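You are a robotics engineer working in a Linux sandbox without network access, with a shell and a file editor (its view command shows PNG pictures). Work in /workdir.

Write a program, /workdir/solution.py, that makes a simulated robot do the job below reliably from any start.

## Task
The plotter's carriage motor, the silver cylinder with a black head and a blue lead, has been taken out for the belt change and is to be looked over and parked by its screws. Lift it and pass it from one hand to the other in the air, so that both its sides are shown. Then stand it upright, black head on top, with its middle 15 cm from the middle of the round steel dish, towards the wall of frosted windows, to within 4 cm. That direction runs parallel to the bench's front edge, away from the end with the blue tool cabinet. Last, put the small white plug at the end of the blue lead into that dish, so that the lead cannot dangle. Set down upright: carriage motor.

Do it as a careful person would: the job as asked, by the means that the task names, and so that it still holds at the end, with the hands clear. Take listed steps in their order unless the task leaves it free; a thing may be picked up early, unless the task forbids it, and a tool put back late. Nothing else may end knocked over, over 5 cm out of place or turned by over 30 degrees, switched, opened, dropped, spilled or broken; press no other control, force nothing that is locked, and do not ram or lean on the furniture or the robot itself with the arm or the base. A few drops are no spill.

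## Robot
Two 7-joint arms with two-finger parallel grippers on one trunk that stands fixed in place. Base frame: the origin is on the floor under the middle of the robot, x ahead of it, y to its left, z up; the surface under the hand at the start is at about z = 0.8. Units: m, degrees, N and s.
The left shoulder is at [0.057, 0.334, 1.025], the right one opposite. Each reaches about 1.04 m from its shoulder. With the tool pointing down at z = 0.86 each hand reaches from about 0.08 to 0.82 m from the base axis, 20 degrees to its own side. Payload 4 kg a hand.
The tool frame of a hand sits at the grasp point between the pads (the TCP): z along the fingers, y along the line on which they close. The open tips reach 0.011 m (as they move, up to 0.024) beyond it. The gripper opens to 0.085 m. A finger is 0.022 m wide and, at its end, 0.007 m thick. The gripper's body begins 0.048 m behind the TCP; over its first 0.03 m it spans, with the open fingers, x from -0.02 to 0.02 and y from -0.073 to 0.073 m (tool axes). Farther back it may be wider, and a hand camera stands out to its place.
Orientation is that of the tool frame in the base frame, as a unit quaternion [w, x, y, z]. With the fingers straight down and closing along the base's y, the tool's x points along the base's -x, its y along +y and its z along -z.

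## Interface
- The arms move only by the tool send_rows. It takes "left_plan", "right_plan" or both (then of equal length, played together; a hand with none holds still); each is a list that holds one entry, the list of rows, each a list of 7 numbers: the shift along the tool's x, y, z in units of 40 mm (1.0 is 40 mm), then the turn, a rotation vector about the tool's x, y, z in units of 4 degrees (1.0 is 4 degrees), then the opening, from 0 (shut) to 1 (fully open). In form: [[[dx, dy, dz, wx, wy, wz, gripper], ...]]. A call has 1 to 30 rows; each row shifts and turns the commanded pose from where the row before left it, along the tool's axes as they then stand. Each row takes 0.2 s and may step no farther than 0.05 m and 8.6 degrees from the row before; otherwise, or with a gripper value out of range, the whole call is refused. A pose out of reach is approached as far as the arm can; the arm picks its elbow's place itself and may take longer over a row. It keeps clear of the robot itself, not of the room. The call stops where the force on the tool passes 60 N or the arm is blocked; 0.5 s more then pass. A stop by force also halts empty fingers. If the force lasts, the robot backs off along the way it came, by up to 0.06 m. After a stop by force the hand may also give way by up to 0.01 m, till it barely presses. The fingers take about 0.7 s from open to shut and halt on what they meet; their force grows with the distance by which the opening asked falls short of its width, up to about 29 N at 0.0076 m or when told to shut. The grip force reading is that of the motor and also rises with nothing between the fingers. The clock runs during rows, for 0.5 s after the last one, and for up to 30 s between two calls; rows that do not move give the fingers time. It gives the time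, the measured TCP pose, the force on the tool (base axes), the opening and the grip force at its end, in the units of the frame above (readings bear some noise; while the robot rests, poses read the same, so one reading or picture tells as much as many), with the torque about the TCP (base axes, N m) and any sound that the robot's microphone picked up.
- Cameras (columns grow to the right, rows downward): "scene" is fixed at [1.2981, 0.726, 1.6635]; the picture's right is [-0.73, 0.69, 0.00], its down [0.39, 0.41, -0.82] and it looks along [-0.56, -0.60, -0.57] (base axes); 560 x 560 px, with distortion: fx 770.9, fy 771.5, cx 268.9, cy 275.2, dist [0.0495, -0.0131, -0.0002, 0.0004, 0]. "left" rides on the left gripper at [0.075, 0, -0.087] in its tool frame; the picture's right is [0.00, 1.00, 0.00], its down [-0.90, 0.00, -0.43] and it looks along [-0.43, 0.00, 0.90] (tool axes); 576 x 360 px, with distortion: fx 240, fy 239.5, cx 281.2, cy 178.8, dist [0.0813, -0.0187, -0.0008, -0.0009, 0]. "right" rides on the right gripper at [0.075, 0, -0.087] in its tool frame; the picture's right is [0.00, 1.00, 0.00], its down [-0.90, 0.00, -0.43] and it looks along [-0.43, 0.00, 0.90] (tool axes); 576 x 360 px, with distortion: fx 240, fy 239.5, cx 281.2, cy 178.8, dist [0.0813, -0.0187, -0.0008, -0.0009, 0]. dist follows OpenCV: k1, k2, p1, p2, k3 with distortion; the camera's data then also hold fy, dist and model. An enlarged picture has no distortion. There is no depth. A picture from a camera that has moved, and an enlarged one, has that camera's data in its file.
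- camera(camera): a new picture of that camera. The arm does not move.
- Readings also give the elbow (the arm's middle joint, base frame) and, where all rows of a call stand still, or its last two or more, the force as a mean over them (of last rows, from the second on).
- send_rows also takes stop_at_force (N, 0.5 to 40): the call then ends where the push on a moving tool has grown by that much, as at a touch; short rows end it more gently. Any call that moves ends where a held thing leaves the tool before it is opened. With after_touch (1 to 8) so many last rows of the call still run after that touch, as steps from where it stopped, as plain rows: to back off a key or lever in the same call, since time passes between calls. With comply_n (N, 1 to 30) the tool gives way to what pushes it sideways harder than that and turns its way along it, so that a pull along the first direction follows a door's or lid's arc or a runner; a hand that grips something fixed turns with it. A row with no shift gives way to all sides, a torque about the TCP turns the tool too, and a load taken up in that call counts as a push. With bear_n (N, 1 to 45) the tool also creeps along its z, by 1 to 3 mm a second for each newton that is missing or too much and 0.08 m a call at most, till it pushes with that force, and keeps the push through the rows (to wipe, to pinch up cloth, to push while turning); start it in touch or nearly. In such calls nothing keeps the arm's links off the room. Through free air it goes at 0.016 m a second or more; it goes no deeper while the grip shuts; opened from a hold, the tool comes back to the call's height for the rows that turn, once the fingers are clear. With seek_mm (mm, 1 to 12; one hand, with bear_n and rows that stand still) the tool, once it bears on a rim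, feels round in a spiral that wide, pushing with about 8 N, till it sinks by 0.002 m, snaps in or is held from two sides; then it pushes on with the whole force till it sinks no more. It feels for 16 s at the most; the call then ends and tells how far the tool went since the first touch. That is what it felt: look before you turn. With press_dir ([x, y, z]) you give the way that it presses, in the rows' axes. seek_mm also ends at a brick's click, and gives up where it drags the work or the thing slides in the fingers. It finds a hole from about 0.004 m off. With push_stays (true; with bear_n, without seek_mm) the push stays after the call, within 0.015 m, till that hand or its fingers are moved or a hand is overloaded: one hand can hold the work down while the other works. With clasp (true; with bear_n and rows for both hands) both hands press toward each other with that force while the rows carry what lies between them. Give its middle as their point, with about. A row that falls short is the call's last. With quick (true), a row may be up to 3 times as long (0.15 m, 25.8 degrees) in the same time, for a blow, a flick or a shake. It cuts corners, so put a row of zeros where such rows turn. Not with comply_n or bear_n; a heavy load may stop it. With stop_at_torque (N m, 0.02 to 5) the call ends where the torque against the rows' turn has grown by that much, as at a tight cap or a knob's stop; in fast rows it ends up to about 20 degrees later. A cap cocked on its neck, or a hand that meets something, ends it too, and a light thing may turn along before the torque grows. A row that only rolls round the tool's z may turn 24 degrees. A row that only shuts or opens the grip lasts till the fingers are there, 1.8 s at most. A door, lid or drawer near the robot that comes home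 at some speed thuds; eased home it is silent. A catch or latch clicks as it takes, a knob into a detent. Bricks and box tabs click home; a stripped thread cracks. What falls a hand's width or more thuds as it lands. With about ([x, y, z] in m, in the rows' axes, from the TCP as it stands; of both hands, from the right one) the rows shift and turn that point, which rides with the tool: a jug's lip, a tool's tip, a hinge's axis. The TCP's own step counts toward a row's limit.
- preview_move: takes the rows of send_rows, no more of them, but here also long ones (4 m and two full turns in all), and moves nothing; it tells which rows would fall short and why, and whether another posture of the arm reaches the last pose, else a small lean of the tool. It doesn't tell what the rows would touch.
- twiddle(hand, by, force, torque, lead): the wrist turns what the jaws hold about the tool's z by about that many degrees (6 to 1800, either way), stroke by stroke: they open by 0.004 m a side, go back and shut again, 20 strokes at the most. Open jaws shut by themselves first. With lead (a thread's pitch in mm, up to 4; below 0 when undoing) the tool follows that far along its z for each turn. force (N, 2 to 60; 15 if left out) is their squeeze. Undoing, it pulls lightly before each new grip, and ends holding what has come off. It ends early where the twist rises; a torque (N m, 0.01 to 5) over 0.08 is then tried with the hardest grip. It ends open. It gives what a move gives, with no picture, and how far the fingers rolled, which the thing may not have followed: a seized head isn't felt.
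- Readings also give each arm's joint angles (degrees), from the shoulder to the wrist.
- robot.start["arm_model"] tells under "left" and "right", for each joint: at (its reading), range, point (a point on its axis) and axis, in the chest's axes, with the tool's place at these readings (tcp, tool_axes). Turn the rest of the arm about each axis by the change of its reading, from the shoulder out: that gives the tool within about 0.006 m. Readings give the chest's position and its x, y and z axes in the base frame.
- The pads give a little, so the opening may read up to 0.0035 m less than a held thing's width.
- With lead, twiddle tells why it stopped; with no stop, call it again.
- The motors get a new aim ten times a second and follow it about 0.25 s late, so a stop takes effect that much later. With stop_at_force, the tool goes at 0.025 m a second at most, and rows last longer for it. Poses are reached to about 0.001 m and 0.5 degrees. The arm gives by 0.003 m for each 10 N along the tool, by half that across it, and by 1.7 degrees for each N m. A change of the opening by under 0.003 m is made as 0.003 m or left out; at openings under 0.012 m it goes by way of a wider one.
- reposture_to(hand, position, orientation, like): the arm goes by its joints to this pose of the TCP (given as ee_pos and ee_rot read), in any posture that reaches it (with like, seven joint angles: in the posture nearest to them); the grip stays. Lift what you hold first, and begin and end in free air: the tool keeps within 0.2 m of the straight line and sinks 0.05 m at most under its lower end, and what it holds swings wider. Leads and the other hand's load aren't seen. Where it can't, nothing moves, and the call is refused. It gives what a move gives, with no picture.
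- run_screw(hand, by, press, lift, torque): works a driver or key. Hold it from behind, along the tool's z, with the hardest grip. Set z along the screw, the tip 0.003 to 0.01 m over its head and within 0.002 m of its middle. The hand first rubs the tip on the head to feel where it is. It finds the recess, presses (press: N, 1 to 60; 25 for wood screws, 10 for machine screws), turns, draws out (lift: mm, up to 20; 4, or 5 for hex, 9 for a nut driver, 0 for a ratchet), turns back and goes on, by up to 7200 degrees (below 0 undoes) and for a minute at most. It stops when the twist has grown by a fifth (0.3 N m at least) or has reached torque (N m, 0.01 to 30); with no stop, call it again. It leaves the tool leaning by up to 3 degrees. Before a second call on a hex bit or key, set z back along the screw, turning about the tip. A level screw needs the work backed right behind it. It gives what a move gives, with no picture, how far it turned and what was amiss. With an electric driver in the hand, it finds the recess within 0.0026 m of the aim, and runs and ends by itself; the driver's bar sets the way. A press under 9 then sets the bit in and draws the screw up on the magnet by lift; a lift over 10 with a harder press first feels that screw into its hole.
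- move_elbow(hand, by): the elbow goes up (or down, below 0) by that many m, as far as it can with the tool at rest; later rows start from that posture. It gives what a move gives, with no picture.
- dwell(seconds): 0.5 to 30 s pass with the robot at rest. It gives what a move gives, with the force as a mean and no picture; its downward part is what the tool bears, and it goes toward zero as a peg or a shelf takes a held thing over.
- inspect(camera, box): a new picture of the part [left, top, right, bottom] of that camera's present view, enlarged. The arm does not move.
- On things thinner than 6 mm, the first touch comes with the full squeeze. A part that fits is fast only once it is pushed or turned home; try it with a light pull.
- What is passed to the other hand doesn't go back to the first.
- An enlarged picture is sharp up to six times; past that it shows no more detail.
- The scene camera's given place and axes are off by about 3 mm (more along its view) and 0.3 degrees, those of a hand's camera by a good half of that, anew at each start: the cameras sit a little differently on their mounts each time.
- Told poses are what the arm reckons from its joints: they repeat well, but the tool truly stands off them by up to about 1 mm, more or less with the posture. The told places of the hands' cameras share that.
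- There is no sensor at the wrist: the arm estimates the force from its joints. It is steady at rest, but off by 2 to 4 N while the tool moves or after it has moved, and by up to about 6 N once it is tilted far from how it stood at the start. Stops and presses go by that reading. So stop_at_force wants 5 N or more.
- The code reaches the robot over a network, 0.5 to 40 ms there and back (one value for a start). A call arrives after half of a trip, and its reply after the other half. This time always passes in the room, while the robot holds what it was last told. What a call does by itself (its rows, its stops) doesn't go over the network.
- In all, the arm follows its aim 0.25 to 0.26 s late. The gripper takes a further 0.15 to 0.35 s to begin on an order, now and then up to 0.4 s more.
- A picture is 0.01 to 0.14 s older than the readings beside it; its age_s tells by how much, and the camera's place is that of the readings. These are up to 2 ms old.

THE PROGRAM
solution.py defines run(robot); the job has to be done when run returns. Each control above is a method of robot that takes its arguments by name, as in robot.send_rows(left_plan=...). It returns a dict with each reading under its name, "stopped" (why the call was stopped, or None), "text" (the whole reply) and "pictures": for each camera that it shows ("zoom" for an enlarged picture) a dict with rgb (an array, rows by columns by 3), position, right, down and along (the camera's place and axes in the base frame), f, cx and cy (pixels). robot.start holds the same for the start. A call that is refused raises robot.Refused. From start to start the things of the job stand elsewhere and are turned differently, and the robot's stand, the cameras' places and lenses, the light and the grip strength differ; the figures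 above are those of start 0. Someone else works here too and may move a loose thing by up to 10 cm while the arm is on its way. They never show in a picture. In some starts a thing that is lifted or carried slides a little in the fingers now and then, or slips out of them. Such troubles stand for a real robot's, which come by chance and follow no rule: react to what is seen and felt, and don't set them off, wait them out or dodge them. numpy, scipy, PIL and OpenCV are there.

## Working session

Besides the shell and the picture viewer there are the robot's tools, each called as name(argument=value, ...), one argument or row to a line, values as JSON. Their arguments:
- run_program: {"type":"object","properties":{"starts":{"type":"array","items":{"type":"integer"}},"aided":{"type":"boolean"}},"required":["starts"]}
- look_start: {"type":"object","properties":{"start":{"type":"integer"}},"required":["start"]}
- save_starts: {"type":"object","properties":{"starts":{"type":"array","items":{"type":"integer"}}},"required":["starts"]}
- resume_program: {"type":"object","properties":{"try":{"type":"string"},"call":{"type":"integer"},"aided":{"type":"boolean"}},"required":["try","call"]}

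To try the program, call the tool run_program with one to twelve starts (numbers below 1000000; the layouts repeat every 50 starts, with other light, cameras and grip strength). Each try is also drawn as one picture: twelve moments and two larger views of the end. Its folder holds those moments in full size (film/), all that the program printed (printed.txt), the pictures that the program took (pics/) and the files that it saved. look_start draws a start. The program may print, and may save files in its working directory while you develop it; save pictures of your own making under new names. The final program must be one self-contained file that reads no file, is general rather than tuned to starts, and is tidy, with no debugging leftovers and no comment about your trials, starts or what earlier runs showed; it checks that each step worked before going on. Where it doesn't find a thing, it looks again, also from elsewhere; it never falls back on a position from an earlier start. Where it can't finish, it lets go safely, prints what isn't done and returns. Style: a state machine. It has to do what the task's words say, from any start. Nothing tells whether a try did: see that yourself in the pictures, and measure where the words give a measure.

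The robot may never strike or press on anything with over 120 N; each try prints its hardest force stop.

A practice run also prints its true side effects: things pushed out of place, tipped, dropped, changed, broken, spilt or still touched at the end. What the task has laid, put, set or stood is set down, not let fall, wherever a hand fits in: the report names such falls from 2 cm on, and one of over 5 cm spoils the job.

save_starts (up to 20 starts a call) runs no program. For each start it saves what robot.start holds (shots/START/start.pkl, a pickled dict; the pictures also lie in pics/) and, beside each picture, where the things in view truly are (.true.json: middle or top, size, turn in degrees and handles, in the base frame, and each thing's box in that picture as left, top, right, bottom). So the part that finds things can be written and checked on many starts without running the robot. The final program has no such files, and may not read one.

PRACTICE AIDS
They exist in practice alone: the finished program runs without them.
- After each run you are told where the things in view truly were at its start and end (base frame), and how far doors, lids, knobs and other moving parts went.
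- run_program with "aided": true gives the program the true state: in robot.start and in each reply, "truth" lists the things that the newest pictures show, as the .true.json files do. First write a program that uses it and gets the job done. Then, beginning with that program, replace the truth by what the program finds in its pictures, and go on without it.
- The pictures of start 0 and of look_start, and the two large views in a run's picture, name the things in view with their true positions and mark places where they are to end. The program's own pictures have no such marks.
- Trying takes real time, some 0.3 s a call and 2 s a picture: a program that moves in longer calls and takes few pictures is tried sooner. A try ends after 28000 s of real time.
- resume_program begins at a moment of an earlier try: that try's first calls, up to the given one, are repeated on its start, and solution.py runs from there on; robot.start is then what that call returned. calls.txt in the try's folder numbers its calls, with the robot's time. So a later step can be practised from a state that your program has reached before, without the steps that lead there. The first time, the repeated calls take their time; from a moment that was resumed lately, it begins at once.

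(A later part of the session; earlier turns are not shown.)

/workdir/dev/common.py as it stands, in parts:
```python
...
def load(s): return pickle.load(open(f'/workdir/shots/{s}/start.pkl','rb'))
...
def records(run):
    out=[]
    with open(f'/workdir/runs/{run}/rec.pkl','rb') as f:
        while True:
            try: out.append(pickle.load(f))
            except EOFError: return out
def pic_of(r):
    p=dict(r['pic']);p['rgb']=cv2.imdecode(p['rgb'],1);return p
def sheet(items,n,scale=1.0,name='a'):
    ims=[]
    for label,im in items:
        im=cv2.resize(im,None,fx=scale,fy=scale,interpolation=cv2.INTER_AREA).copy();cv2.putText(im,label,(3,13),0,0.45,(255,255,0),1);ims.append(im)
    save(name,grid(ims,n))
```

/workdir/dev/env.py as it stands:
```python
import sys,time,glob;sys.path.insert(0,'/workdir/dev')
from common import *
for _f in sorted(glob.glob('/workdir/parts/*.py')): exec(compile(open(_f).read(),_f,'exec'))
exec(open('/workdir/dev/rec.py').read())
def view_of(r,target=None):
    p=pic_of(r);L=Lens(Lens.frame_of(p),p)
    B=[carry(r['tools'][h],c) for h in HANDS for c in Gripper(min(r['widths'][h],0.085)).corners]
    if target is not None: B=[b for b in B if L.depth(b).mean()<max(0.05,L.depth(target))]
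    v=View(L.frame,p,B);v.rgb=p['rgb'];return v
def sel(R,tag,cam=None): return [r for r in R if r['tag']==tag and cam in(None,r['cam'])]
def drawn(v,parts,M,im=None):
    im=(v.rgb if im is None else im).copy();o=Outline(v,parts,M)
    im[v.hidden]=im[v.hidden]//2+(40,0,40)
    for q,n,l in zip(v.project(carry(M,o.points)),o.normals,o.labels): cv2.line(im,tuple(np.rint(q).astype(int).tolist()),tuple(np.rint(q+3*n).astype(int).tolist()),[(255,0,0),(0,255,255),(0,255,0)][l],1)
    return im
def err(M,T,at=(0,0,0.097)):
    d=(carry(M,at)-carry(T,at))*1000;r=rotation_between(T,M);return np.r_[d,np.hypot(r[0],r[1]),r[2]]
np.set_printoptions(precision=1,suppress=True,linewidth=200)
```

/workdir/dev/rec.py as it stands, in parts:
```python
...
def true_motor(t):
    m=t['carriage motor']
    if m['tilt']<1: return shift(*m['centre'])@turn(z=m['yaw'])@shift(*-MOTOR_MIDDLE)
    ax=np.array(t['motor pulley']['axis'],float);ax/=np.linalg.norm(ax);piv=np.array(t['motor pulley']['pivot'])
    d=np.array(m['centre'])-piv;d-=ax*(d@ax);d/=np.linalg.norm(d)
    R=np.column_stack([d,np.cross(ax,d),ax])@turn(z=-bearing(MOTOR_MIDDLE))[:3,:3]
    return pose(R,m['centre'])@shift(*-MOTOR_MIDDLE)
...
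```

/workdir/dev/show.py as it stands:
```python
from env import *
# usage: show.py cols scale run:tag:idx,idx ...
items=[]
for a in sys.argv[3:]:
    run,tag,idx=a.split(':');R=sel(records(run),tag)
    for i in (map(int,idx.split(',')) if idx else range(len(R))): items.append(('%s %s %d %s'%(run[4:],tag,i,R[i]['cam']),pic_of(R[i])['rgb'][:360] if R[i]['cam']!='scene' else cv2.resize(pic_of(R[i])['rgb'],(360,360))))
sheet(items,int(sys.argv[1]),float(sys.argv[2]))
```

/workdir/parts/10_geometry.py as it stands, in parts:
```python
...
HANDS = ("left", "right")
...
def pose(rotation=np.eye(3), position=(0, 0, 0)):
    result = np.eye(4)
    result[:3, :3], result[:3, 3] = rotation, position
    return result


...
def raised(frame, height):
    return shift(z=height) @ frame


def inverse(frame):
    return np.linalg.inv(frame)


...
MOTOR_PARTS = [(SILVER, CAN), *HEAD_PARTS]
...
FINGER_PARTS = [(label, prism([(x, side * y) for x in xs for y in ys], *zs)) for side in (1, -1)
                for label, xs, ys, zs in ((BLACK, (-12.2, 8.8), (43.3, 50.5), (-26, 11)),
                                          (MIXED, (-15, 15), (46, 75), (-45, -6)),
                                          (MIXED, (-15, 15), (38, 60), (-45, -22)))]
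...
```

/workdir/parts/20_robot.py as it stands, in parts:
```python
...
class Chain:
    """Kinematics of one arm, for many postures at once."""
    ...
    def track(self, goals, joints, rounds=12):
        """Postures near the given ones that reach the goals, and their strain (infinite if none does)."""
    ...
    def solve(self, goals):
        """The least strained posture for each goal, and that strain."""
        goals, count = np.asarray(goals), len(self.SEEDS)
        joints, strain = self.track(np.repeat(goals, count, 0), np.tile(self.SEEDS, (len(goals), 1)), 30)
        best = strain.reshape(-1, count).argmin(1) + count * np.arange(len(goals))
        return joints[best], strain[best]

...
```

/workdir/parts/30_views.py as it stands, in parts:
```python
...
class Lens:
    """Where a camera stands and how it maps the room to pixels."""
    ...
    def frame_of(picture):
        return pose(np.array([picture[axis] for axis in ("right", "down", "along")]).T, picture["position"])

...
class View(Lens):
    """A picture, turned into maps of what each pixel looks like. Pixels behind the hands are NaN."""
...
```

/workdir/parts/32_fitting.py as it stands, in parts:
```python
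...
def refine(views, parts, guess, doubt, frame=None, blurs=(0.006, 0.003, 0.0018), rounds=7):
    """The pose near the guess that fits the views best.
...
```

View /workdir/view/a.png

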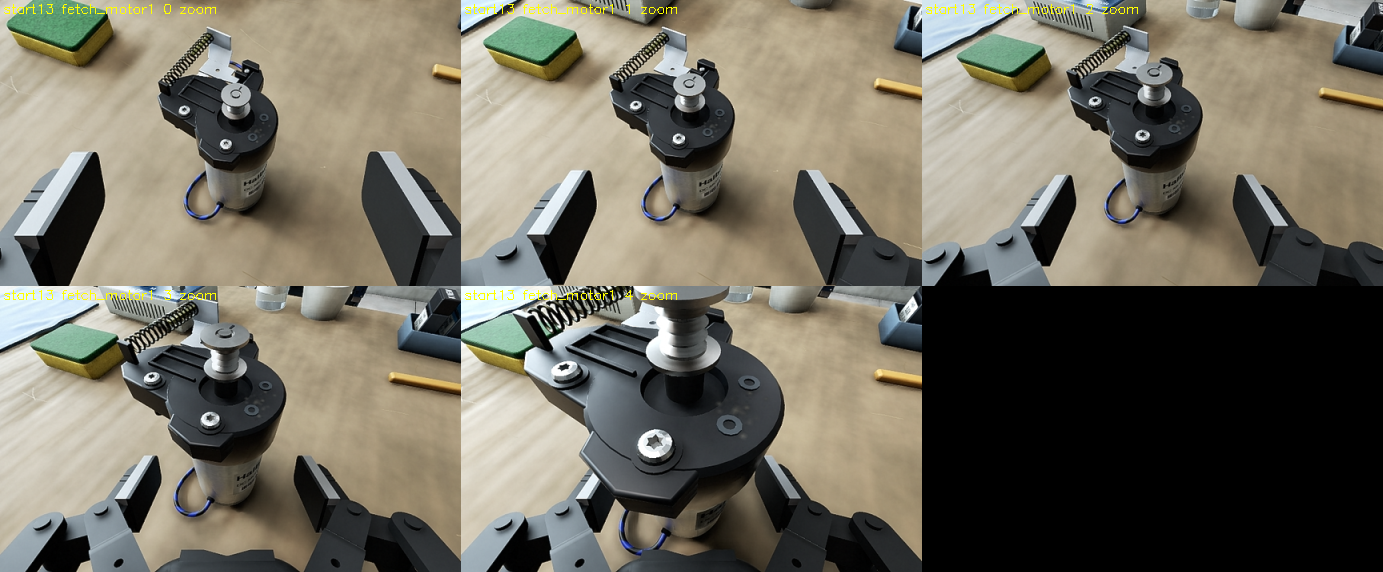

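```bash
cd /workdir/dev && cat common.py && cat > e1.py <<'EOF'
from env import *
run=sys.argv[1]
R=records(run)
for r in R[:3]:
    if r['cam']=='scene': continue
    h=r['cam'];p=pic_of(r);told=inverse(r['tools'][h])@Lens.frame_of(p)
    v=View(told,p,[]);f=refine([v],FINGER_PARTS,np.eye(4),(0.003,0.003,0.003,0,0,0),blurs=(0.003,0.0015,0.001,0.001))
    print(h,'score %.2f'%f.score,f.pose[:3,3]*1000,told[:3,3]*1000)
items=[]
for r in sel(R,sys.argv[2]):
    v=view_of(r,true_motor(r['truth'])[:3,3]);T=true_motor(r['truth']);print(r['truth']['carriage motor'])
    items.append(('',drawn(v,MOTOR_PARTS,T)))
    f=refine([v],MOTOR_PARTS,T,(0.004,0.004,0.004,3,3,3));print('%.2f'%f.score,err(f.pose,T))
sheet(items,3,0.8)
EOF
python e1.py 012_start13 fetch_motor1
```

```text
import pickle, json, numpy as np, cv2, glob, os
def load(s): return pickle.load(open(f'/workdir/shots/{s}/start.pkl','rb'))
def truth(s):
    out={}
    for c in ('scene','right','left'):
        for t in json.load(open(f'/workdir/shots/{s}/pics/000_{c}.true.json'))['things']:
            out.setdefault(t['name'],t)
    return out
def save(name,rgb): cv2.imwrite(f'/workdir/view/{name}.png',np.ascontiguousarray(rgb[...,::-1]))
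def grid(ims,n):
    h=max(i.shape[0] for i in ims);w=max(i.shape[1] for i in ims)
    rows=(len(ims)+n-1)//n
    g=np.zeros((rows*h,n*w,3),np.uint8)
    for k,i in enumerate(ims):
        g[k//n*h:k//n*h+i.shape[0],k%n*w:k%n*w+i.shape[1]]=i
    return g
def records(run):
    out=[]
    with open(f'/workdir/runs/{run}/rec.pkl','rb') as f:
        while True:
            try: out.append(pickle.load(f))
            except EOFError: return out
def pic_of(r):
    p=dict(r['pic']);p['rgb']=cv2.imdecode(p['rgb'],1);return p
def sheet(items,n,scale=1.0,name='a'):
    ims=[]
    for label,im in items:
        im=cv2.resize(im,None,fx=scale,fy=scale,interpolation=cv2.INTER_AREA).copy();cv2.putText(im,label,(3,13),0,0.45,(255,255,0),1);ims.append(im)
    save(name,grid(ims,n))
right score 0.53 [-4.6 -2.6 10.2] [ 75.3   0.4 -88.2]
left score 0.56 [-0.2  2.3  0. ] [ 75.7   0.9 -86.9]
{'name': 'carriage motor', 'centre': [0.677, 0.002, 0.859], 'size': [0.088, 0.085, 0.118], 'yaw': -2.0, 'tilt': 0, 'foot_top_z': [0.8, 0.917]}
0.63 [1.9 0.3 3.  1.1 0.4]
{'name': 'carriage motor', 'centre': [0.677, 0.002, 0.859], 'size': [0.088, 0.085, 0.118], 'yaw': -2.0, 'tilt': 0, 'foot_top_z': [0.8, 0.917]}
0.63 [2.2 0.8 2.2 1.1 0.4]
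{'name': 'carriage motor', 'centre': [0.677, 0.002, 0.859], 'size': [0.088, 0.085, 0.118], 'yaw': -2.0, 'tilt': 0, 'foot_top_z': [0.8, 0.917]}
0.63 [2.4 0.5 1.6 0.8 0.3]
{'name': 'carriage motor', 'centre': [0.677, 0.002, 0.859], 'size': [0.088, 0.085, 0.118], 'yaw': -2.0, 'tilt': 0, 'foot_top_z': [0.8, 0.917]}
0.60 [ 1.6  0.8  1.1  1.1 -0.1]
{'name': 'carriage motor', 'centre': [0.677, 0.002, 0.859], 'size': [0.088, 0.085, 0.118], 'yaw': -2.0, 'tilt': 0, 'foot_top_z': [0.8, 0.917]}
0.51 [2.7 1.4 0.8 1.5 0.2]
```

View /workdir/view/a.png

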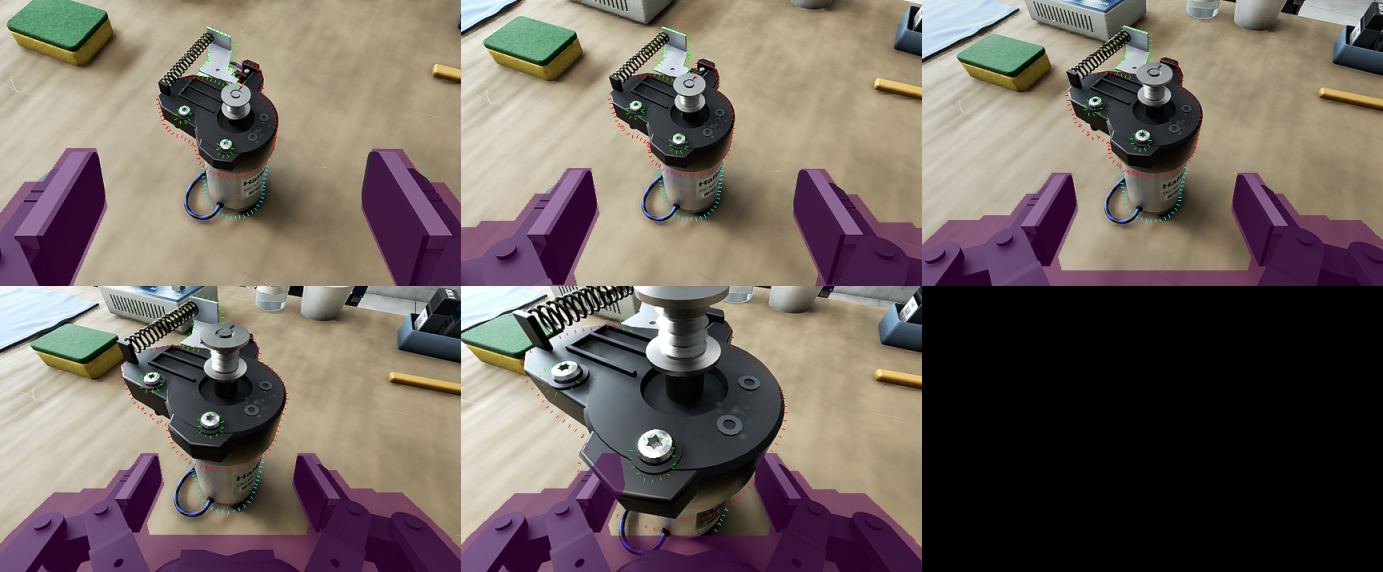

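```bash
cd /workdir/dev && cat > e2.py <<'EOF'
from env import *
import os
items=[];A=[]
def tool_of(st,h): return pose(Rotation.from_quat(np.roll(st[h+'_ee_rot'],-1)).as_matrix(),st[h+'_ee_pos'])
for s in range(40):
    st=load(s);line='%2d '%s
    for h in HANDS:
        p=st['pictures'][h];told=inverse(tool_of(st,h))@Lens.frame_of(p)
        v=View(told,p,[]);f=refine([v],FINGER_PARTS,np.eye(4),(0.003,0.003,0.003,0,0,0),blurs=(0.003,0.0015,0.001,0.001))
        line+=' | %.2f %s'%(f.score,f.pose[:3,3]*1000);A.append(f.pose[:3,3]*1000)
        if np.linalg.norm(f.pose[:3,3])>0.005:
            v.rgb=p['rgb'];items.append(('%d %s'%(s,h),drawn(v,FINGER_PARTS,f.pose)[150:]))
    print(line)
print(np.median(A,0),np.std(A,0))
sheet(items,2,1.0)
EOF
python e2.py
```

```text
 0  | 0.66 [-0.4 -0.9  1.5] | 0.57 [-2.  -0.7  0.8]
 1  | 0.56 [0.5 2.5 1.9] | 0.65 [ 1.8  0.5 -3.5]
 2  | 0.67 [-0.  -2.3  0.2] | 0.57 [-1.  -0.3 -1. ]
 3  | 0.62 [-0.4  0.   3. ] | 0.71 [-0.1  1.3  0. ]
 4  | 0.70 [ 1.9 -1.  -0.1] | 0.62 [ 1.7 -0.3 -1.9]
 5  | 0.73 [ 0.   1.3 -4.1] | 0.72 [1.6 1.2 2.6]
 6  | 0.75 [ 2.7 -0.5 -1.7] | 0.76 [ 0.3 -1.4 -2.4]
 7  | 0.70 [0.9 2.5 1. ] | 0.71 [ 2.5 -1.8 -2.1]
 8  | 0.70 [-0.6 -3.4  1.4] | 0.72 [-1.7 -1.2 -1.8]
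 9  | 0.46 [-2.  -4.  -0.2] | 0.59 [-1.8  0.  -1.6]
10  | 0.49 [1.1 0.3 1.3] | 0.61 [-1.2 -1.3 -0.6]
11  | 0.57 [-0.9 -1.1  6.3] | 0.69 [ 2.8  1.  -3.2]
12  | 0.66 [0.6 0.6 0.5] | 0.57 [ 0.8 -0.6  1.6]
13  | 0.56 [-0.2  2.3  0. ] | 0.53 [-4.6 -2.6 10.2]
14  | 0.61 [-1.   0.6 -0.1] | 0.66 [-0.1  0.3 -1. ]
15  | 0.61 [-1.8 -0.1  1.4] | 0.66 [-0.8 -0.3  0.7]
16  | 0.46 [ 1.6 -0.1 -1.6] | 0.56 [-0.1 -1.7 -3.4]
17  | 0.70 [0.8 1.8 2. ] | 0.60 [-1.6 -1.2 -0.7]
18  | 0.64 [-1.6 -0.5  2.5] | 0.72 [ 1.7 -0.4 -0.2]
19  | 0.70 [-1.3 -1.   0. ] | 0.68 [-1.6 -0.1 -0.1]
20  | 0.63 [ 0.1 -1.  -2. ] | 0.66 [1.2 0.2 1.6]
21  | 0.67 [-1.5 -0.9 -0.9] | 0.75 [ 0.8  1.3 -3.6]
22  | 0.67 [ 0.6  0.2 -0.3] | 0.67 [-2.2  1.9  0.8]
23  | 0.59 [-0.8 -1.3  4.6] | 0.68 [ 2.  -2.2 -3.8]
24  | 0.43 [-0.5 -0.8 -0.5] | 0.63 [-0.1  0.1 -0.3]
25  | 0.52 [ 0.9 -0.9  0.9] | 0.67 [-0.4 -1.3 -3.5]
26  | 0.46 [ 1.1 -0.1  0.5] | 0.52 [-0.4  0.4 -4.1]
27  | 0.68 [ 0.2  0.7 -1.6] | 0.56 [-0.9  0.6 -0.9]
28  | 0.67 [ 1.6 -0.3 -0.7] | 0.70 [-1.4  1.1 -1.9]
29  | 0.56 [0.3 0.1 2.9] | 0.65 [-1.1 -0.8  3.5]
30  | 0.68 [ 0.  -0.8 -0.3] | 0.52 [ 2.4 -1.3 -2.6]
31  | 0.69 [-0.   0.7  2. ] | 0.70 [ 0.4  0.4 -2.5]
32  | 0.62 [-1.3  1.   0.5] | 0.49 [-2.8  0.5  2.6]
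33  | 0.69 [-0.4 -0.9  1.5] | 0.67 [ 1.4  0.3 -0.4]
34  | 0.58 [ 0.7 -1.8  1.7] | 0.60 [ 1.2 -2.7 -2.3]
35  | 0.64 [-1.6 -0.3 -0.4] | 0.72 [ 0.9  0.2 -0.6]
36  | 0.64 [-1.2 -1.1  3. ] | 0.67 [-0.3  0.7 -1.1]
37  | 0.65 [ 0.6  0.9 -0.3] | 0.75 [ 0.9 -0.4 -2.1]
38  | 0.70 [-0.5 -2.1  3.7] | 0.73 [-1.3  0.1 -2.8]
39  | 0.68 [0.4 0.3 1.5] | 0.66 [ 0.5  0.4 -0.9]
[-0.1 -0.2 -0.3] [1.4 1.2 2.4]
```

View /workdir/view/a.png

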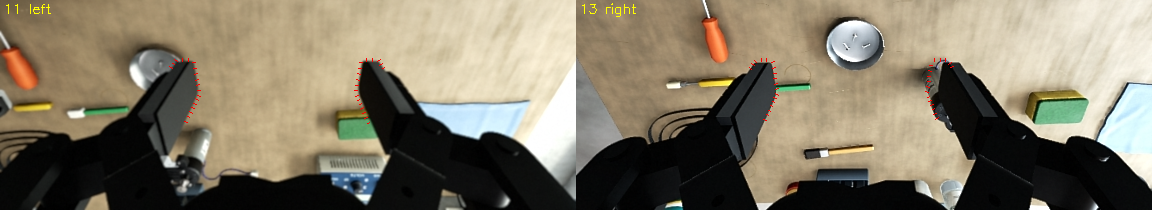

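```bash
cd /workdir && for s in 17 21 14; do echo == $s; grep -v "candidates\|fit_standing\|fit_any\|fit_dish" runs/012_start$s/log.txt | cut -c1-135 | grep -v "^[0-9.]* survey1 "; done
```

```text
== 17
29.4 fetch_motor1   PLAN motor_pick 1.1 right az-160 p27
64.8 fetch_motor1 -> CARRY_MOTOR cpu 7 w 0.0851 0.0476 true M [808, -36, 899] y172 t0 P [0.948, 0.09, 0.807]
64.8 carry_motor1    fit_held_motor 0.56 [805, -40, 900] y171 t2 err(-1,-1,1 t2 y-0)
64.8 carry_motor1   PLAN route_to_pass None
64.8 carry_motor1   PLAN route_to_stand None
64.8 carry_motor1 -> STAND_MOTOR cpu 1 w 0.0851 0.0476 true M [808, -36, 899] y172 t0 P [0.948, 0.09, 0.807]
64.8 stand_motor1    fit_held_motor 0.52 [804, -40, 899] y171 t3 err(-0,0,-0 t3 y-0)
64.8 stand_motor1   PLAN put_down 1.3 end [724, 120, 800] y171 t0
70.2 stand_motor1    fit_held_motor 0.55 [754, 117, 861] y171 t2 err(-0,-2,1 t2 y-4)
76.5 stand_motor1 STOPPED send_rows stopped in row 8 (right hand): the force on the tool changed by as much as was asked; the commanded
82.2 stand_motor1 -> SURVEY cpu 1 w 0.0851 0.0681 true M [728, 122, 800] y172 t0 P [0.964, 0.114, 0.806]
110.5 survey2 -> FETCH_MOTOR cpu 7 w 0.0851 0.0851 true M [728, 122, 800] y172 t0 P [0.964, 0.114, 0.806]
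110.5 fetch_motor2   PLAN motor_pick 0.9 right az-160 p18
147.5 fetch_motor2 -> CARRY_MOTOR cpu 8 w 0.0851 0.0471 true M [705, 117, 872] y171 t16 P [0.958, 0.113, 0.806]
147.5 carry_motor2    fit_held_motor 0.69 [704, 115, 875] y169 t15 err(-2,-1,3 t1 y-2)
147.5 carry_motor2   PLAN route_to_pass None
147.5 carry_motor2   PLAN route_to_stand 0.6 end [630, 60, 900] y165 t0 lay-10
158.3 carry_motor2 -> STAND_MOTOR cpu 1 w 0.0851 0.0471 true M [633, 63, 897] y166 t1 P [0.795, 0.019, 0.809]
158.3 stand_motor2    fit_held_motor 0.63 [631, 59, 899] y163 t0 err(-2,-2,2 t1 y-0)
158.3 stand_motor2   PLAN stand 0.4 end [589, 73, 800] y150 t0
161.5 stand_motor2    fit_held_motor 0.68 [621, 68, 860] y150 t1 err(-2,-1,2 t1 y-1)
166.9 stand_motor2 STOPPED send_rows stopped in row 8 (right hand): the force on the tool changed by as much as was asked; the commande
172.5 stand_motor2 -> SURVEY cpu 1 w 0.0851 0.0676 true M [584, 67, 800] y149 t0 P [0.809, 0.027, 0.807]
202.0 survey3 -> FETCH_MOTOR cpu 7 w 0.0851 0.0851 true M [584, 67, 800] y149 t0 P [0.809, 0.027, 0.807]
202.0 fetch_motor3   PLAN motor_pick 1.0 right az-160 p18
235.8 fetch_motor3 -> CARRY_MOTOR cpu 6 w 0.0851 0.0476 true M [575, 69, 869] y147 t8 P [0.804, 0.028, 0.807]
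235.8 carry_motor3    fit_held_motor 0.66 [573, 68, 872] y148 t8 err(-1,-1,3 t0 y-2)
235.8 carry_motor3   PLAN route_to_pass None
235.8 carry_motor3   PLAN route_to_stand 0.5 end [629, 60, 900] y165 t0 lay-10
248.2 carry_motor3 -> STAND_MOTOR cpu 1 w 0.0851 0.0471 true M [630, 61, 897] y164 t1 P [0.791, 0.034, 0.806]
248.2 stand_motor3    fit_held_motor 0.71 [630, 59, 899] y161 t1 err(-2,-2,2 t1 y-2)
248.2 stand_motor3   PLAN stand 0.3 end [588, 72, 800] y150 t0
251.5 stand_motor3    fit_held_motor 0.68 [618, 69, 860] y149 t1 err(-2,-1,3 t1 y-2)
256.8 stand_motor3 STOPPED send_rows stopped in row 7 (right hand): the force on the tool changed by as much as was asked; the commande
262.1 stand_motor3 -> SURVEY cpu 1 w 0.0851 0.0672 true M [588, 68, 800] y148 t0 P [0.79, 0.033, 0.808]
292.0 survey4 -> FETCH_MOTOR cpu 8 w 0.0851 0.0851 true M [588, 68, 800] y148 t0 P [0.79, 0.033, 0.808]
292.0 fetch_motor4   PLAN motor_pick 1.0 right az-160 p18
328.9 fetch_motor4 -> CARRY_MOTOR cpu 5 w 0.0851 0.0476 true M [588, 67, 899] y148 t0 P [0.79, 0.03, 0.808]
328.9 carry_motor4    fit_held_motor 0.63 [586, 66, 900] y148 t0 err(-1,-1,1 t0 y0)
328.9 carry_motor4   PLAN route_to_pass 0.5 end [580, 69, 900] y150 t0 lay-10 take z97 tilt180
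342.1 carry_motor4 -> PASS_MOTOR cpu 1 w 0.0851 0.0471 true M [582, 70, 890] y147 t1 P [0.775, 0.037, 0.808]
342.1 pass_motor1    fit_held_motor 0.63 [578, 69, 892] y146 t1 err(-2,-1,1 t1 y-1)
353.7 pass_motor1    fit_held_motor 0.62 [581, 68, 891] y145 t1 err(-1,-1,1 t1 y-2)
356.8 pass_motor1    fit_held_motor 0.59 [582, 68, 891] y145 t2 err(-1,-1,1 t1 y-2)
384.3 pass_motor1 -> STAND_MOTOR cpu 1 w 0.0591 0.0851 true M [581, 69, 889] y146 t2 P [0.775, 0.036, 0.808]
384.3 stand_motor4    fit_held_motor 0.45 [583, 69, 891] y144 t2 err(1,1,1 t1 y-2)
384.3 stand_motor4   PLAN stand 0.1 end [589, 73, 800] y150 t0
387.6 stand_motor4    fit_held_motor 0.50 [619, 68, 862] y151 t0 err(1,1,2 t1 y-2)
393.1 stand_motor4 STOPPED send_rows stopped in row 8 (left hand): the force on the tool changed by as much as was asked; the commanded
398.1 stand_motor4 -> SURVEY cpu 1 w 0.0796 0.0851 true M [587, 72, 800] y149 t0 P [0.801, 0.04, 0.808]
429.8 survey5    fit_plug 0.53 [802, 37, 800] y-30 t0 err(1,-3,-2 t0 y-84)
429.8 survey5 -> FETCH_PLUG cpu 7 w 0.0851 0.0851 true M [587, 72, 800] y149 t0 P [0.801, 0.04, 0.808]
429.8 fetch_plug1   PLAN plug_pick 1.2 left az0 p60
446.6 fetch_plug1    fit_plug 0.61 [802, 38, 800] y-36 t0 err(1,-2,-2 t0 y-89)
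449.3 fetch_plug1    fit_plug 0.59 [801, 38, 800] y-37 t0 err(-0,-2,-2 t0 y-91)
455.5 fetch_plug1 -> LAY_PLUG cpu 1 w 0.0156 0.0851 true M [587, 72, 800] y149 t0 P [0.801, 0.039, 0.853]
455.5 lay_plug1   PLAN plug_trip 0.7 end [594, -75, 844] y-37 t150
471.9 lay_plug1 -> SURVEY cpu 1 w 0.0239 0.0851 true M [587, 72, 800] y149 t0 P [0.605, -0.079, 0.815]
502.4 survey6    fit_plug 0.00 [397, 213, 800] y89 t0 err(-208,292,-9 t0 y-142)
504.3 survey6    fit_plug 0.00 [397, 85, 800] y89 t0 err(-208,164,-9 t0 y-141)
506.1 survey6    fit_plug 0.00 [432, -5, 800] y-1 t0 err(-173,74,-9 t0 y127)
508.6 survey6    fit_plug 0.09 [648, -65, 800] y-56 t0 err(43,14,-9 t0 y73)
508.6 survey6 -> FINISH cpu 8 w 0.0851 0.0851 true M [587, 72, 800] y149 t0 P [0.605, -0.079, 0.815]
519.1 finish1 -> None cpu 0 w 0.0851 0.0851 true M [587, 72, 800] y149 t0 P [0.605, -0.079, 0.815]
519.1 finish1 TRACE s fm cm sm s fm cm sm s fm cm sm s fm cm pm sm s fp lp s f
== 21
27.3 fetch_motor1   PLAN motor_pick 0.9 left az119 p18
65.5 fetch_motor1 -> CARRY_MOTOR cpu 6 w 0.0475 0.0852 true M [742, -35, 900] y175 t0 P [0.879, 0.093, 0.807]
65.5 carry_motor1    fit_held_motor 0.51 [740, -33, 901] y176 t0 err(-2,2,1 t0 y2)
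65.5 carry_motor1   PLAN route_to_pass 0.3 end [629, 63, 900] y180 t0 lay-10 take z97 tilt167
76.4 carry_motor1 -> PASS_MOTOR cpu 1 w 0.0475 0.0852 true M [631, 62, 898] y178 t0 P [0.794, 0.031, 0.81]
76.4 pass_motor1    fit_held_motor 0.45 [630, 66, 900] y179 t1 err(-2,2,2 t1 y1)
84.3 pass_motor1    fit_held_motor 0.56 [630, 67, 900] y179 t2 err(-1,2,2 t2 y1)
87.7 pass_motor1    fit_held_motor 0.52 [630, 66, 900] y178 t2 err(-1,1,2 t2 y1)
110.7 pass_motor1 -> STAND_MOTOR cpu 2 w 0.0852 0.0588 true M [628, 64, 895] y-179 t1 P [0.789, 0.039, 0.806]
110.7 stand_motor1    fit_held_motor 0.64 [629, 63, 895] y178 t0 err(1,-0,-1 t1 y-2)
110.7 stand_motor1   PLAN stand 0.1 end [588, 76, 800] y150 t0
114.8 stand_motor1    fit_held_motor 0.67 [618, 72, 863] y150 t1 err(-0,-0,1 t1 y-2)
120.6 stand_motor1 STOPPED send_rows stopped in row 8 (right hand): the force on the tool changed by as much as was asked; the commande
125.9 stand_motor1 -> SURVEY cpu 1 w 0.0852 0.0796 true M [588, 75, 800] y148 t0 P [0.787, 0.036, 0.808]
156.6 survey2    fit_plug 0.45 [788, 38, 800] y-72 t0 err(1,2,-2 t0 y-90)
156.6 survey2 -> FETCH_PLUG cpu 7 w 0.0852 0.0852 true M [588, 75, 800] y148 t0 P [0.787, 0.036, 0.808]
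156.6 fetch_plug1   PLAN plug_pick 2.6 left az0 p60
164.1 fetch_plug1 REFUSED reposture_to it found no way there; nothing moved
170.5 fetch_plug1    fit_plug 0.64 [786, 36, 800] y-72 t0 err(-1,0,-2 t0 y-90)
173.2 fetch_plug1    fit_plug 0.65 [786, 37, 800] y-72 t0 err(-1,1,-2 t0 y-90)
179.5 fetch_plug1 -> LAY_PLUG cpu 1 w 0.0139 0.0852 true M [588, 75, 800] y148 t0 P [0.787, 0.036, 0.853]
179.5 lay_plug1   PLAN plug_trip 1.0 end [604, -68, 844] y-112 t150
196.1 lay_plug1 -> SURVEY cpu 1 w 0.0223 0.0852 true M [588, 75, 800] y148 t0 P [0.613, -0.068, 0.815]
225.8 survey3    fit_plug 0.00 [396, 79, 800] y83 t0 err(-217,147,-9 t0 y-110)
227.7 survey3    fit_plug 0.00 [396, 250, 800] y87 t0 err(-217,318,-9 t0 y-105)
229.0 survey3    fit_plug 0.00 [396, 202, 800] y87 t0 err(-217,270,-9 t0 y-106)
230.9 survey3    fit_plug 0.00 [323, 82, 800] y91 t0 err(-290,150,-9 t0 y-101)
230.9 survey3 -> SURVEY cpu 8 w 0.0852 0.0852 true M [588, 75, 800] y148 t0 P [0.613, -0.068, 0.815]
260.7 survey4    fit_plug 0.00 [396, 78, 800] y87 t0 err(-217,146,-9 t0 y-105)
262.8 survey4    fit_plug 0.00 [553, 49, 800] y9 t0 err(-60,117,-9 t0 y177)
265.3 survey4    fit_plug 0.00 [369, 239, 800] y86 t0 err(-244,307,-9 t0 y-107)
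266.6 survey4    fit_plug 0.00 [370, 203, 800] y-91 t0 err(-243,271,-9 t0 y75)
266.6 survey4 -> SURVEY cpu 7 w 0.0852 0.0852 true M [588, 75, 800] y148 t0 P [0.613, -0.068, 0.815]
297.7 survey5    fit_plug 0.00 [395, 79, 800] y79 t0 err(-218,147,-9 t0 y-113)
299.7 survey5    fit_plug 0.00 [553, 48, 800] y11 t0 err(-60,116,-9 t0 y179)
302.2 survey5    fit_plug 0.00 [369, 238, 800] y86 t0 err(-244,306,-9 t0 y-107)
303.5 survey5    fit_plug 0.00 [370, 203, 800] y-91 t0 err(-243,271,-9 t0 y76)
303.5 survey5 -> FETCH_MOTOR cpu 7 w 0.0852 0.0852 true M [588, 75, 800] y148 t0 P [0.613, -0.068, 0.815]
303.5 fetch_motor2   PLAN motor_pick 1.0 right az-160 p18
331.4 fetch_motor2 -> CARRY_MOTOR cpu 1 w 0.0852 0.0475 true M [588, 75, 900] y148 t0 P [0.615, -0.069, 0.815]
331.4 carry_motor2    fit_held_motor 0.60 [588, 76, 900] y149 t1 err(0,0,0 t1 y2)
331.4 carry_motor2   PLAN route_to_stand 0.5 end [629, 64, 900] y165 t0 lay-10
343.3 carry_motor2 -> STAND_MOTOR cpu 1 w 0.0852 0.0475 true M [627, 62, 900] y168 t1 P [0.781, 0.014, 0.81]
343.3 stand_motor2    fit_held_motor 0.59 [629, 63, 901] y165 t1 err(0,-0,0 t2 y-3)
343.3 stand_motor2   PLAN stand 0.2 end [588, 76, 800] y150 t0
346.2 stand_motor2    fit_held_motor 0.57 [616, 71, 859] y150 t1 err(-1,-0,-1 t1 y-1)
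351.7 stand_motor2 STOPPED send_rows stopped in row 8 (right hand): the force on the tool changed by as much as was asked; the commande
357.9 stand_motor2 -> SURVEY cpu 1 w 0.0852 0.0679 true M [589, 76, 800] y148 t0 P [0.779, 0.028, 0.807]
394.6 survey6    fit_plug 0.49 [779, 30, 800] y-39 t0 err(-0,2,-1 t0 y-87)
394.6 survey6 -> FETCH_PLUG cpu 7 w 0.0852 0.0852 true M [589, 76, 800] y148 t0 P [0.779, 0.028, 0.807]
394.6 fetch_plug2   PLAN plug_pick 2.2 left az0 p75
401.4 fetch_plug2 REFUSED reposture_to it found no way there; nothing moved
407.6 fetch_plug2    fit_plug 0.66 [779, 29, 800] y-45 t0 err(-0,1,-1 t0 y-93)
410.4 fetch_plug2    fit_plug 0.64 [779, 29, 800] y-41 t0 err(-0,1,-1 t0 y-90)
416.7 fetch_plug2 -> LAY_PLUG cpu 1 w 0.0120 0.0852 true M [589, 76, 800] y148 t0 P [0.779, 0.028, 0.852]
416.7 lay_plug2   PLAN plug_trip 0.5 end [565, -56, 843] y-61 t165
433.5 lay_plug2 -> SURVEY cpu 1 w 0.0208 0.0852 true M [589, 76, 800] y148 t0 P [0.572, -0.06, 0.814]
462.3 survey7    fit_plug 0.00 [396, 78, 800] y86 t0 err(-176,138,-8 t0 y-130)
464.1 survey7    fit_plug 0.00 [396, 201, 800] y86 t0 err(-176,261,-8 t0 y-130)
465.5 survey7    fit_plug 0.00 [396, 249, 800] y87 t0 err(-176,309,-8 t0 y-128)
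468.6 survey7    fit_plug 0.00 [396, -139, 800] y86 t0 err(-176,-79,-8 t0 y-129)
468.6 survey7 -> FINISH cpu 7 w 0.0852 0.0852 true M [589, 76, 800] y148 t0 P [0.572, -0.06, 0.814]
479.0 finish1 -> None cpu 0 w 0.0852 0.0852 true M [589, 76, 800] y148 t0 P [0.572, -0.06, 0.814]
479.0 finish1 TRACE s fm cm pm sm s fp lp s s s fm cm sm s fp lp s f
== 14
26.9 fetch_motor1   PLAN motor_pick 2.6 right az-69 p12
68.4 fetch_motor1 -> CARRY_MOTOR cpu 13 w 0.0853 0.0476 true M [805, -31, 900] y75 t0 P [0.748, 0.126, 0.807]
68.4 carry_motor1    fit_held_motor 0.26 [810, -32, 902] y73 t1 err(3,1,2 t1 y-1)
68.4 carry_motor1   PLAN route_to_pass 1.0 end [631, 12, 900] y135 t0 lay-10 take z97 tilt167
80.9 carry_motor1 -> PASS_MOTOR cpu 1 w 0.0853 0.0476 true M [626, 10, 898] y141 t2 P [0.73, -0.016, 0.807]
80.9 pass_motor1    fit_held_motor 0.40 [630, 7, 902] y137 t3 err(4,-1,5 t1 y-1)
92.5 pass_motor1    fit_held_motor 0.47 [630, 8, 903] y137 t2 err(3,0,4 t2 y-1)
95.8 pass_motor1    fit_held_motor 0.43 [630, 8, 903] y138 t3 err(3,1,4 t2 y0)
114.0 pass_motor1 -> STAND_MOTOR cpu 2 w 0.0595 0.0853 true M [628, 10, 896] y138 t1 P [0.73, -0.016, 0.807]
114.0 stand_motor1    fit_held_motor 0.31 [627, 12, 897] y138 t1 err(1,2,1 t1 y0)
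114.0 stand_motor1   PLAN stand 0.1 end [590, 24, 800] y150 t0
117.1 stand_motor1    fit_held_motor 0.35 [621, 20, 861] y148 t1 err(1,2,1 t1 y-4)
122.8 stand_motor1 STOPPED send_rows stopped in row 9 (left hand): the force on the tool changed by as much as was asked; the commanded
128.1 stand_motor1 -> SURVEY cpu 1 w 0.0801 0.0853 true M [591, 21, 800] y151 t0 P [0.731, -0.017, 0.806]
159.4 survey2    fit_plug 0.38 [732, -16, 800] y-109 t0 err(1,1,0 t0 y-101)
159.4 survey2 -> FETCH_PLUG cpu 7 w 0.0853 0.0853 true M [591, 21, 800] y151 t0 P [0.731, -0.017, 0.806]
159.4 fetch_plug1   PLAN plug_pick 2.0 right az180 p75
167.6 fetch_plug1 REFUSED reposture_to it found no way there; nothing moved
173.7 fetch_plug1 -> SURVEY cpu 1 w 0.0853 0.0341 true M [591, 21, 800] y151 t0 P [0.731, -0.017, 0.806]
207.3 survey3    fit_plug 0.31 [736, -11, 800] y-95 t0 err(5,6,0 t0 y-86)
207.3 survey3 -> FETCH_PLUG cpu 8 w 0.0853 0.0853 true M [591, 21, 800] y151 t0 P [0.731, -0.017, 0.806]
207.3 fetch_plug2   PLAN plug_pick 2.3 right az180 p60
214.3 fetch_plug2 REFUSED reposture_to it found no way there; nothing moved
220.9 fetch_plug2    fit_plug 0.63 [732, -15, 800] y-101 t0 err(1,2,0 t0 y-93)
223.8 fetch_plug2    fit_plug 0.67 [732, -16, 800] y-106 t0 err(1,1,0 t0 y-97)
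230.1 fetch_plug2 -> LAY_PLUG cpu 1 w 0.0853 0.0120 true M [591, 21, 800] y151 t0 P [0.731, -0.017, 0.851]
230.1 lay_plug1   PLAN plug_trip 0.0 end [563, -123, 844] y73 t150
246.7 lay_plug1 -> SURVEY cpu 1 w 0.0853 0.0208 true M [591, 21, 800] y151 t0 P [0.567, -0.108, 0.812]
274.2 survey4    fit_plug 0.29 [632, -27, 800] y-160 t0 err(65,81,-6 t0 y62)
275.8 survey4    fit_plug 0.00 [556, -49, 800] y50 t0 err(-11,59,-6 t0 y-86)
278.8 survey4    fit_plug 0.00 [371, 233, 800] y92 t0 err(-196,341,-6 t0 y-45)
281.7 survey4    fit_plug 0.00 [697, 266, 800] y95 t0 err(130,374,-6 t0 y-42)
281.7 survey4 -> FINISH cpu 7 w 0.0853 0.0848 true M [591, 21, 800] y151 t0 P [0.567, -0.108, 0.812]
296.3 finish1 -> None cpu 0 w 0.0853 0.0848 true M [591, 21, 800] y151 t0 P [0.567, -0.108, 0.812]
296.3 finish1 TRACE s fm cm pm sm s fp s fp lp s f
```

```bash
cd /workdir/dev && python show.py 4 0.6 012_start21:survey3:7,8 012_start21:survey4:7,8 012_start14:survey4:7,8,11,12 012_start14:survey2:11,12 012_start14:survey3:11,12
```

```text
(no output)
```

View /workdir/view/a.png

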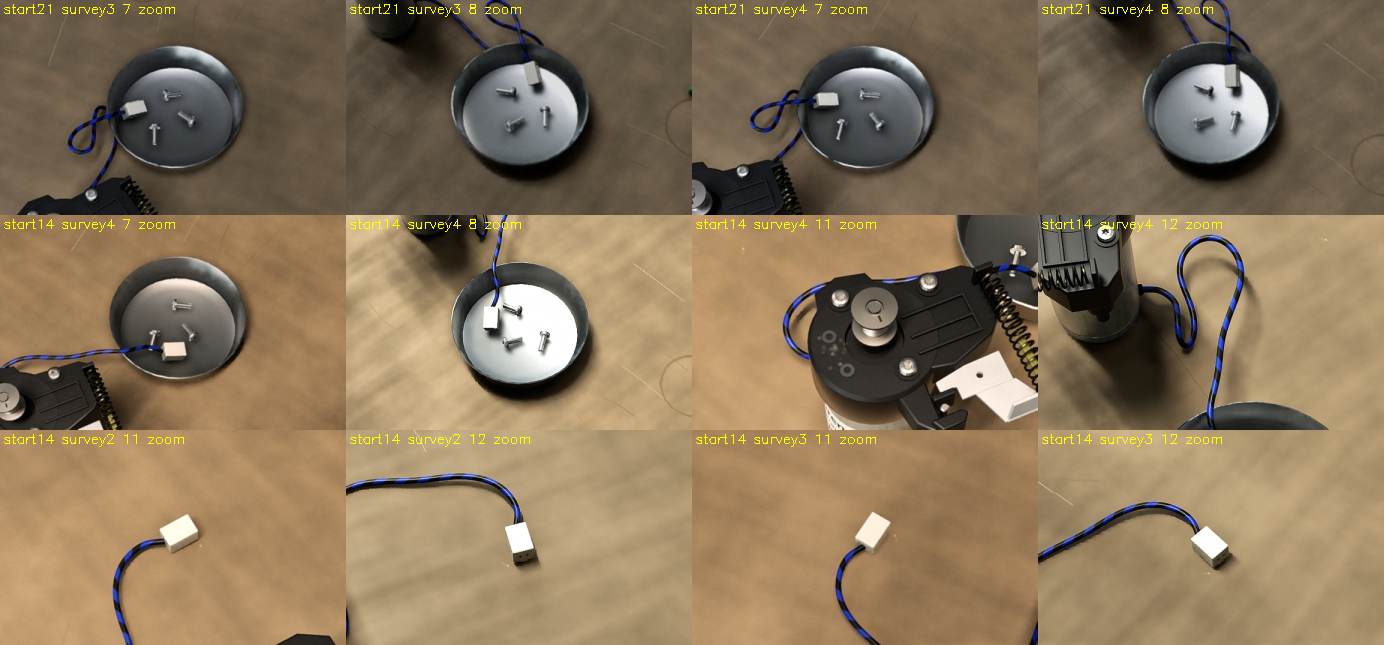

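```bash
cd /workdir/dev && cat d3.py; cat plan_test.py | head -40; ls ../runs/012_start17/*.pkl; cat > e3.py <<'EOF'
from env import *
st=load(17)
chest = pose(np.array(st["chest axes"]).T, st["chest position"])
chains={h:Chain(st['arm_model'][h],chest) for h in HANDS}
print(np.degrees(chains['right'].low),np.degrees(chains['right'].high))
d=pickle.load(open('../runs/012_start17/none_carry_motor1_route_to_pass.pkl','rb'))
hand,hold,motor,joints,laid=d['args']
print(np.degrees(joints),d['spot'],motor[:3,3])
c=chains[hand]
print(c.track((motor@hold)[None],joints[None])[1], np.degrees(c.solve([motor@hold])[0]),c.solve([motor@hold])[1])
j=joints[None]
for z in np.arange(0.9,1.15,0.03):
    j,s=c.track((raised(motor,z-motor[2,3])@hold)[None],j);print('%.2f'%z,np.degrees(j),s)
EOF
python e3.py
```

```text
from plan_test import *
s=int(sys.argv[1]);rig=Rig(FR(load(s)));t=truth(s);pl=Planner(rig.chains);pl.bench,D=truth_bench(t);pl.spot=D[:3,3]+(0,.15,0);M=true_motor(t)
for h in HANDS:
    for p in pl.picks(h,pl.can_grips,M,OPEN_HAND)[:8]:
        H=p.grip.hold;g=pl.head_grips[0];gv=carry(H,CAN_HAND.skin);r=pl.route_to_pass(h,H,M,p.joints)
        print(h,int(bearing(H[:3,2])%360),int(lean(H)-89.5),'%.1f %.1f'%(p.cost,p.grip.cost),np.array([sharing_cost(H,g) for g in pl.head_grips]),np.array([OPEN_HAND.clearance([g.hold@step for step in g.way[1:]],gv),HEAD_HAND.clearance([g.hold],gv),OPEN_HAND.clearance(subdivide(way_out(H),2),carry(g.hold,HEAD_HAND.skin))])*1000,r and round(r.cost,1))
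from env import *
CL=[((.015,.28),(.065,.095,.032)),((.195,.28),(.12,.17,.06)),((.175,-.19),(.025,.125,.014)),((-.025,-.312),(.02,.125,.015)),((.315,.11),(.06,.06,.18)),((.29,0.02),(.08,.08,.06)),((.28,-.17),(.08,.11,.05))]
def truth_bench(t):
    B=Bench.__new__(Bench);B.heights=np.zeros(Bench.CELLS.shape[:2]);b=np.array(t['service bench']['top'])
    for c,z in CL: B.heights[(np.abs(Bench.CELLS[...,:2]-b[:2]-c)<np.array(z[:2])/2).all(2)]=z[2]*1.5+.005
    D=on_bench(t['steel parts dish']['centre']);B.top=Bench.CELLS[...,0]>b[0]-.29;B.things={'dish':carry(D,DISH_SKIN)};return B,D
class FR:
    def __init__(s,S): s.start=S
if __name__=='__main__':
  pl=None
  for s in map(int,sys.argv[1:]):
    rig=Rig(FR(load(s)));t=truth(s);t0=time.time();pl=Planner(rig.chains);pl.bench,D=truth_bench(t);pl.spot=D[:3,3]+(0,.15,0);M=true_motor(t)
    if s==0: print([rig.chains[h].solve([PARK[h]]) for h in HANDS],len(pl.can_grips),len(pl.head_grips))
    p=pl.motor_pick(HANDS,M,True);t1=time.time()
    if p is None: print(s,'NONE');continue
    H=seated(p.grip.hold);Ms=raised(M,.1)@p.grip.hold@inverse(H);r=pl.route_to_pass(p.hand,H,Ms,p.joints);r2=pl.route_to_stand(p.hand,H,Ms,p.joints);q=None
    if r2:
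        st=pl.stand(p.hand,H,r2.path[-1],pl.chains[p.hand].solve([r2.path[-1]@H])[0][0],r2.lay);q=st and pl.motor_pick(HANDS,st.path[-1],True)
    else:
        r2=pl.put_down(p.hand,H,Ms,p.joints);r=pl.put_down(p.hand,H,raised(standing_at(pl.spot+(.05,0,0),yaw(pl.route_to_pass(p.hand,p.grip.hold,M,p.joints).path[-1])),.1),p.joints);print('PUT',end=' ')
    f=lambda r:'%.1f'%r.cost if r else 'NONE'
    print(s,p.hand[0],'az%d'%(bearing(p.grip.hold[:3,2])%360),f(p),'pass',f(r),'stand',f(r2),'repick',f(q),'%.0fs |'%(t1-t0))
../runs/012_start17/none_carry_motor1_route_to_pass.pkl
../runs/012_start17/none_carry_motor1_route_to_stand.pkl
../runs/012_start17/none_carry_motor2_route_to_pass.pkl
../runs/012_start17/none_carry_motor3_route_to_pass.pkl
../runs/012_start17/rec.pkl
[-175. -126. -175.    2. -175. -117. -175.] [175. 126. 175. 145. 175. 117. 175.]
[ 17.7  49.  -12.9  89.  -36.6 -26.2  36.6] [0.6 0.1 0.8] [ 0.8 -0.   0.9]
[0.] [[ 19.9  48.6  -9.   89.2 -33.5 -24.9  31.4]] [0.]
0.90 [[ 19.8  48.7  -9.2  89.2 -33.6 -25.   31.6]] [0.]
0.93 [[ 20.5  45.6  -8.   88.5 -38.1 -21.6  35.4]] [0.]
0.96 [[ 21.3  42.8  -6.6  87.4 -44.2 -18.3  40.9]] [0.]
0.99 [[ 22.1  40.2  -5.2  86.  -52.7 -15.1  49. ]] [0.]
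1.02 [[ 21.6  37.9  -6.   84.3 -65.8 -13.6  62.7]] [inf]
1.05 [[ 17.1  36.6 -14.   81.8 -82.4 -16.6  82.9]] [inf]
1.08 [[ 13.9  35.6 -20.   78.8 -94.5 -19.7  97.7]] [0.]
1.11 [[  11.9   34.7  -24.    75.4 -104.2  -22.8  109.5]] [0.]
1.14 [[  10.8   34.   -26.8   71.5 -112.4  -26.   119.3]] [0.]
```

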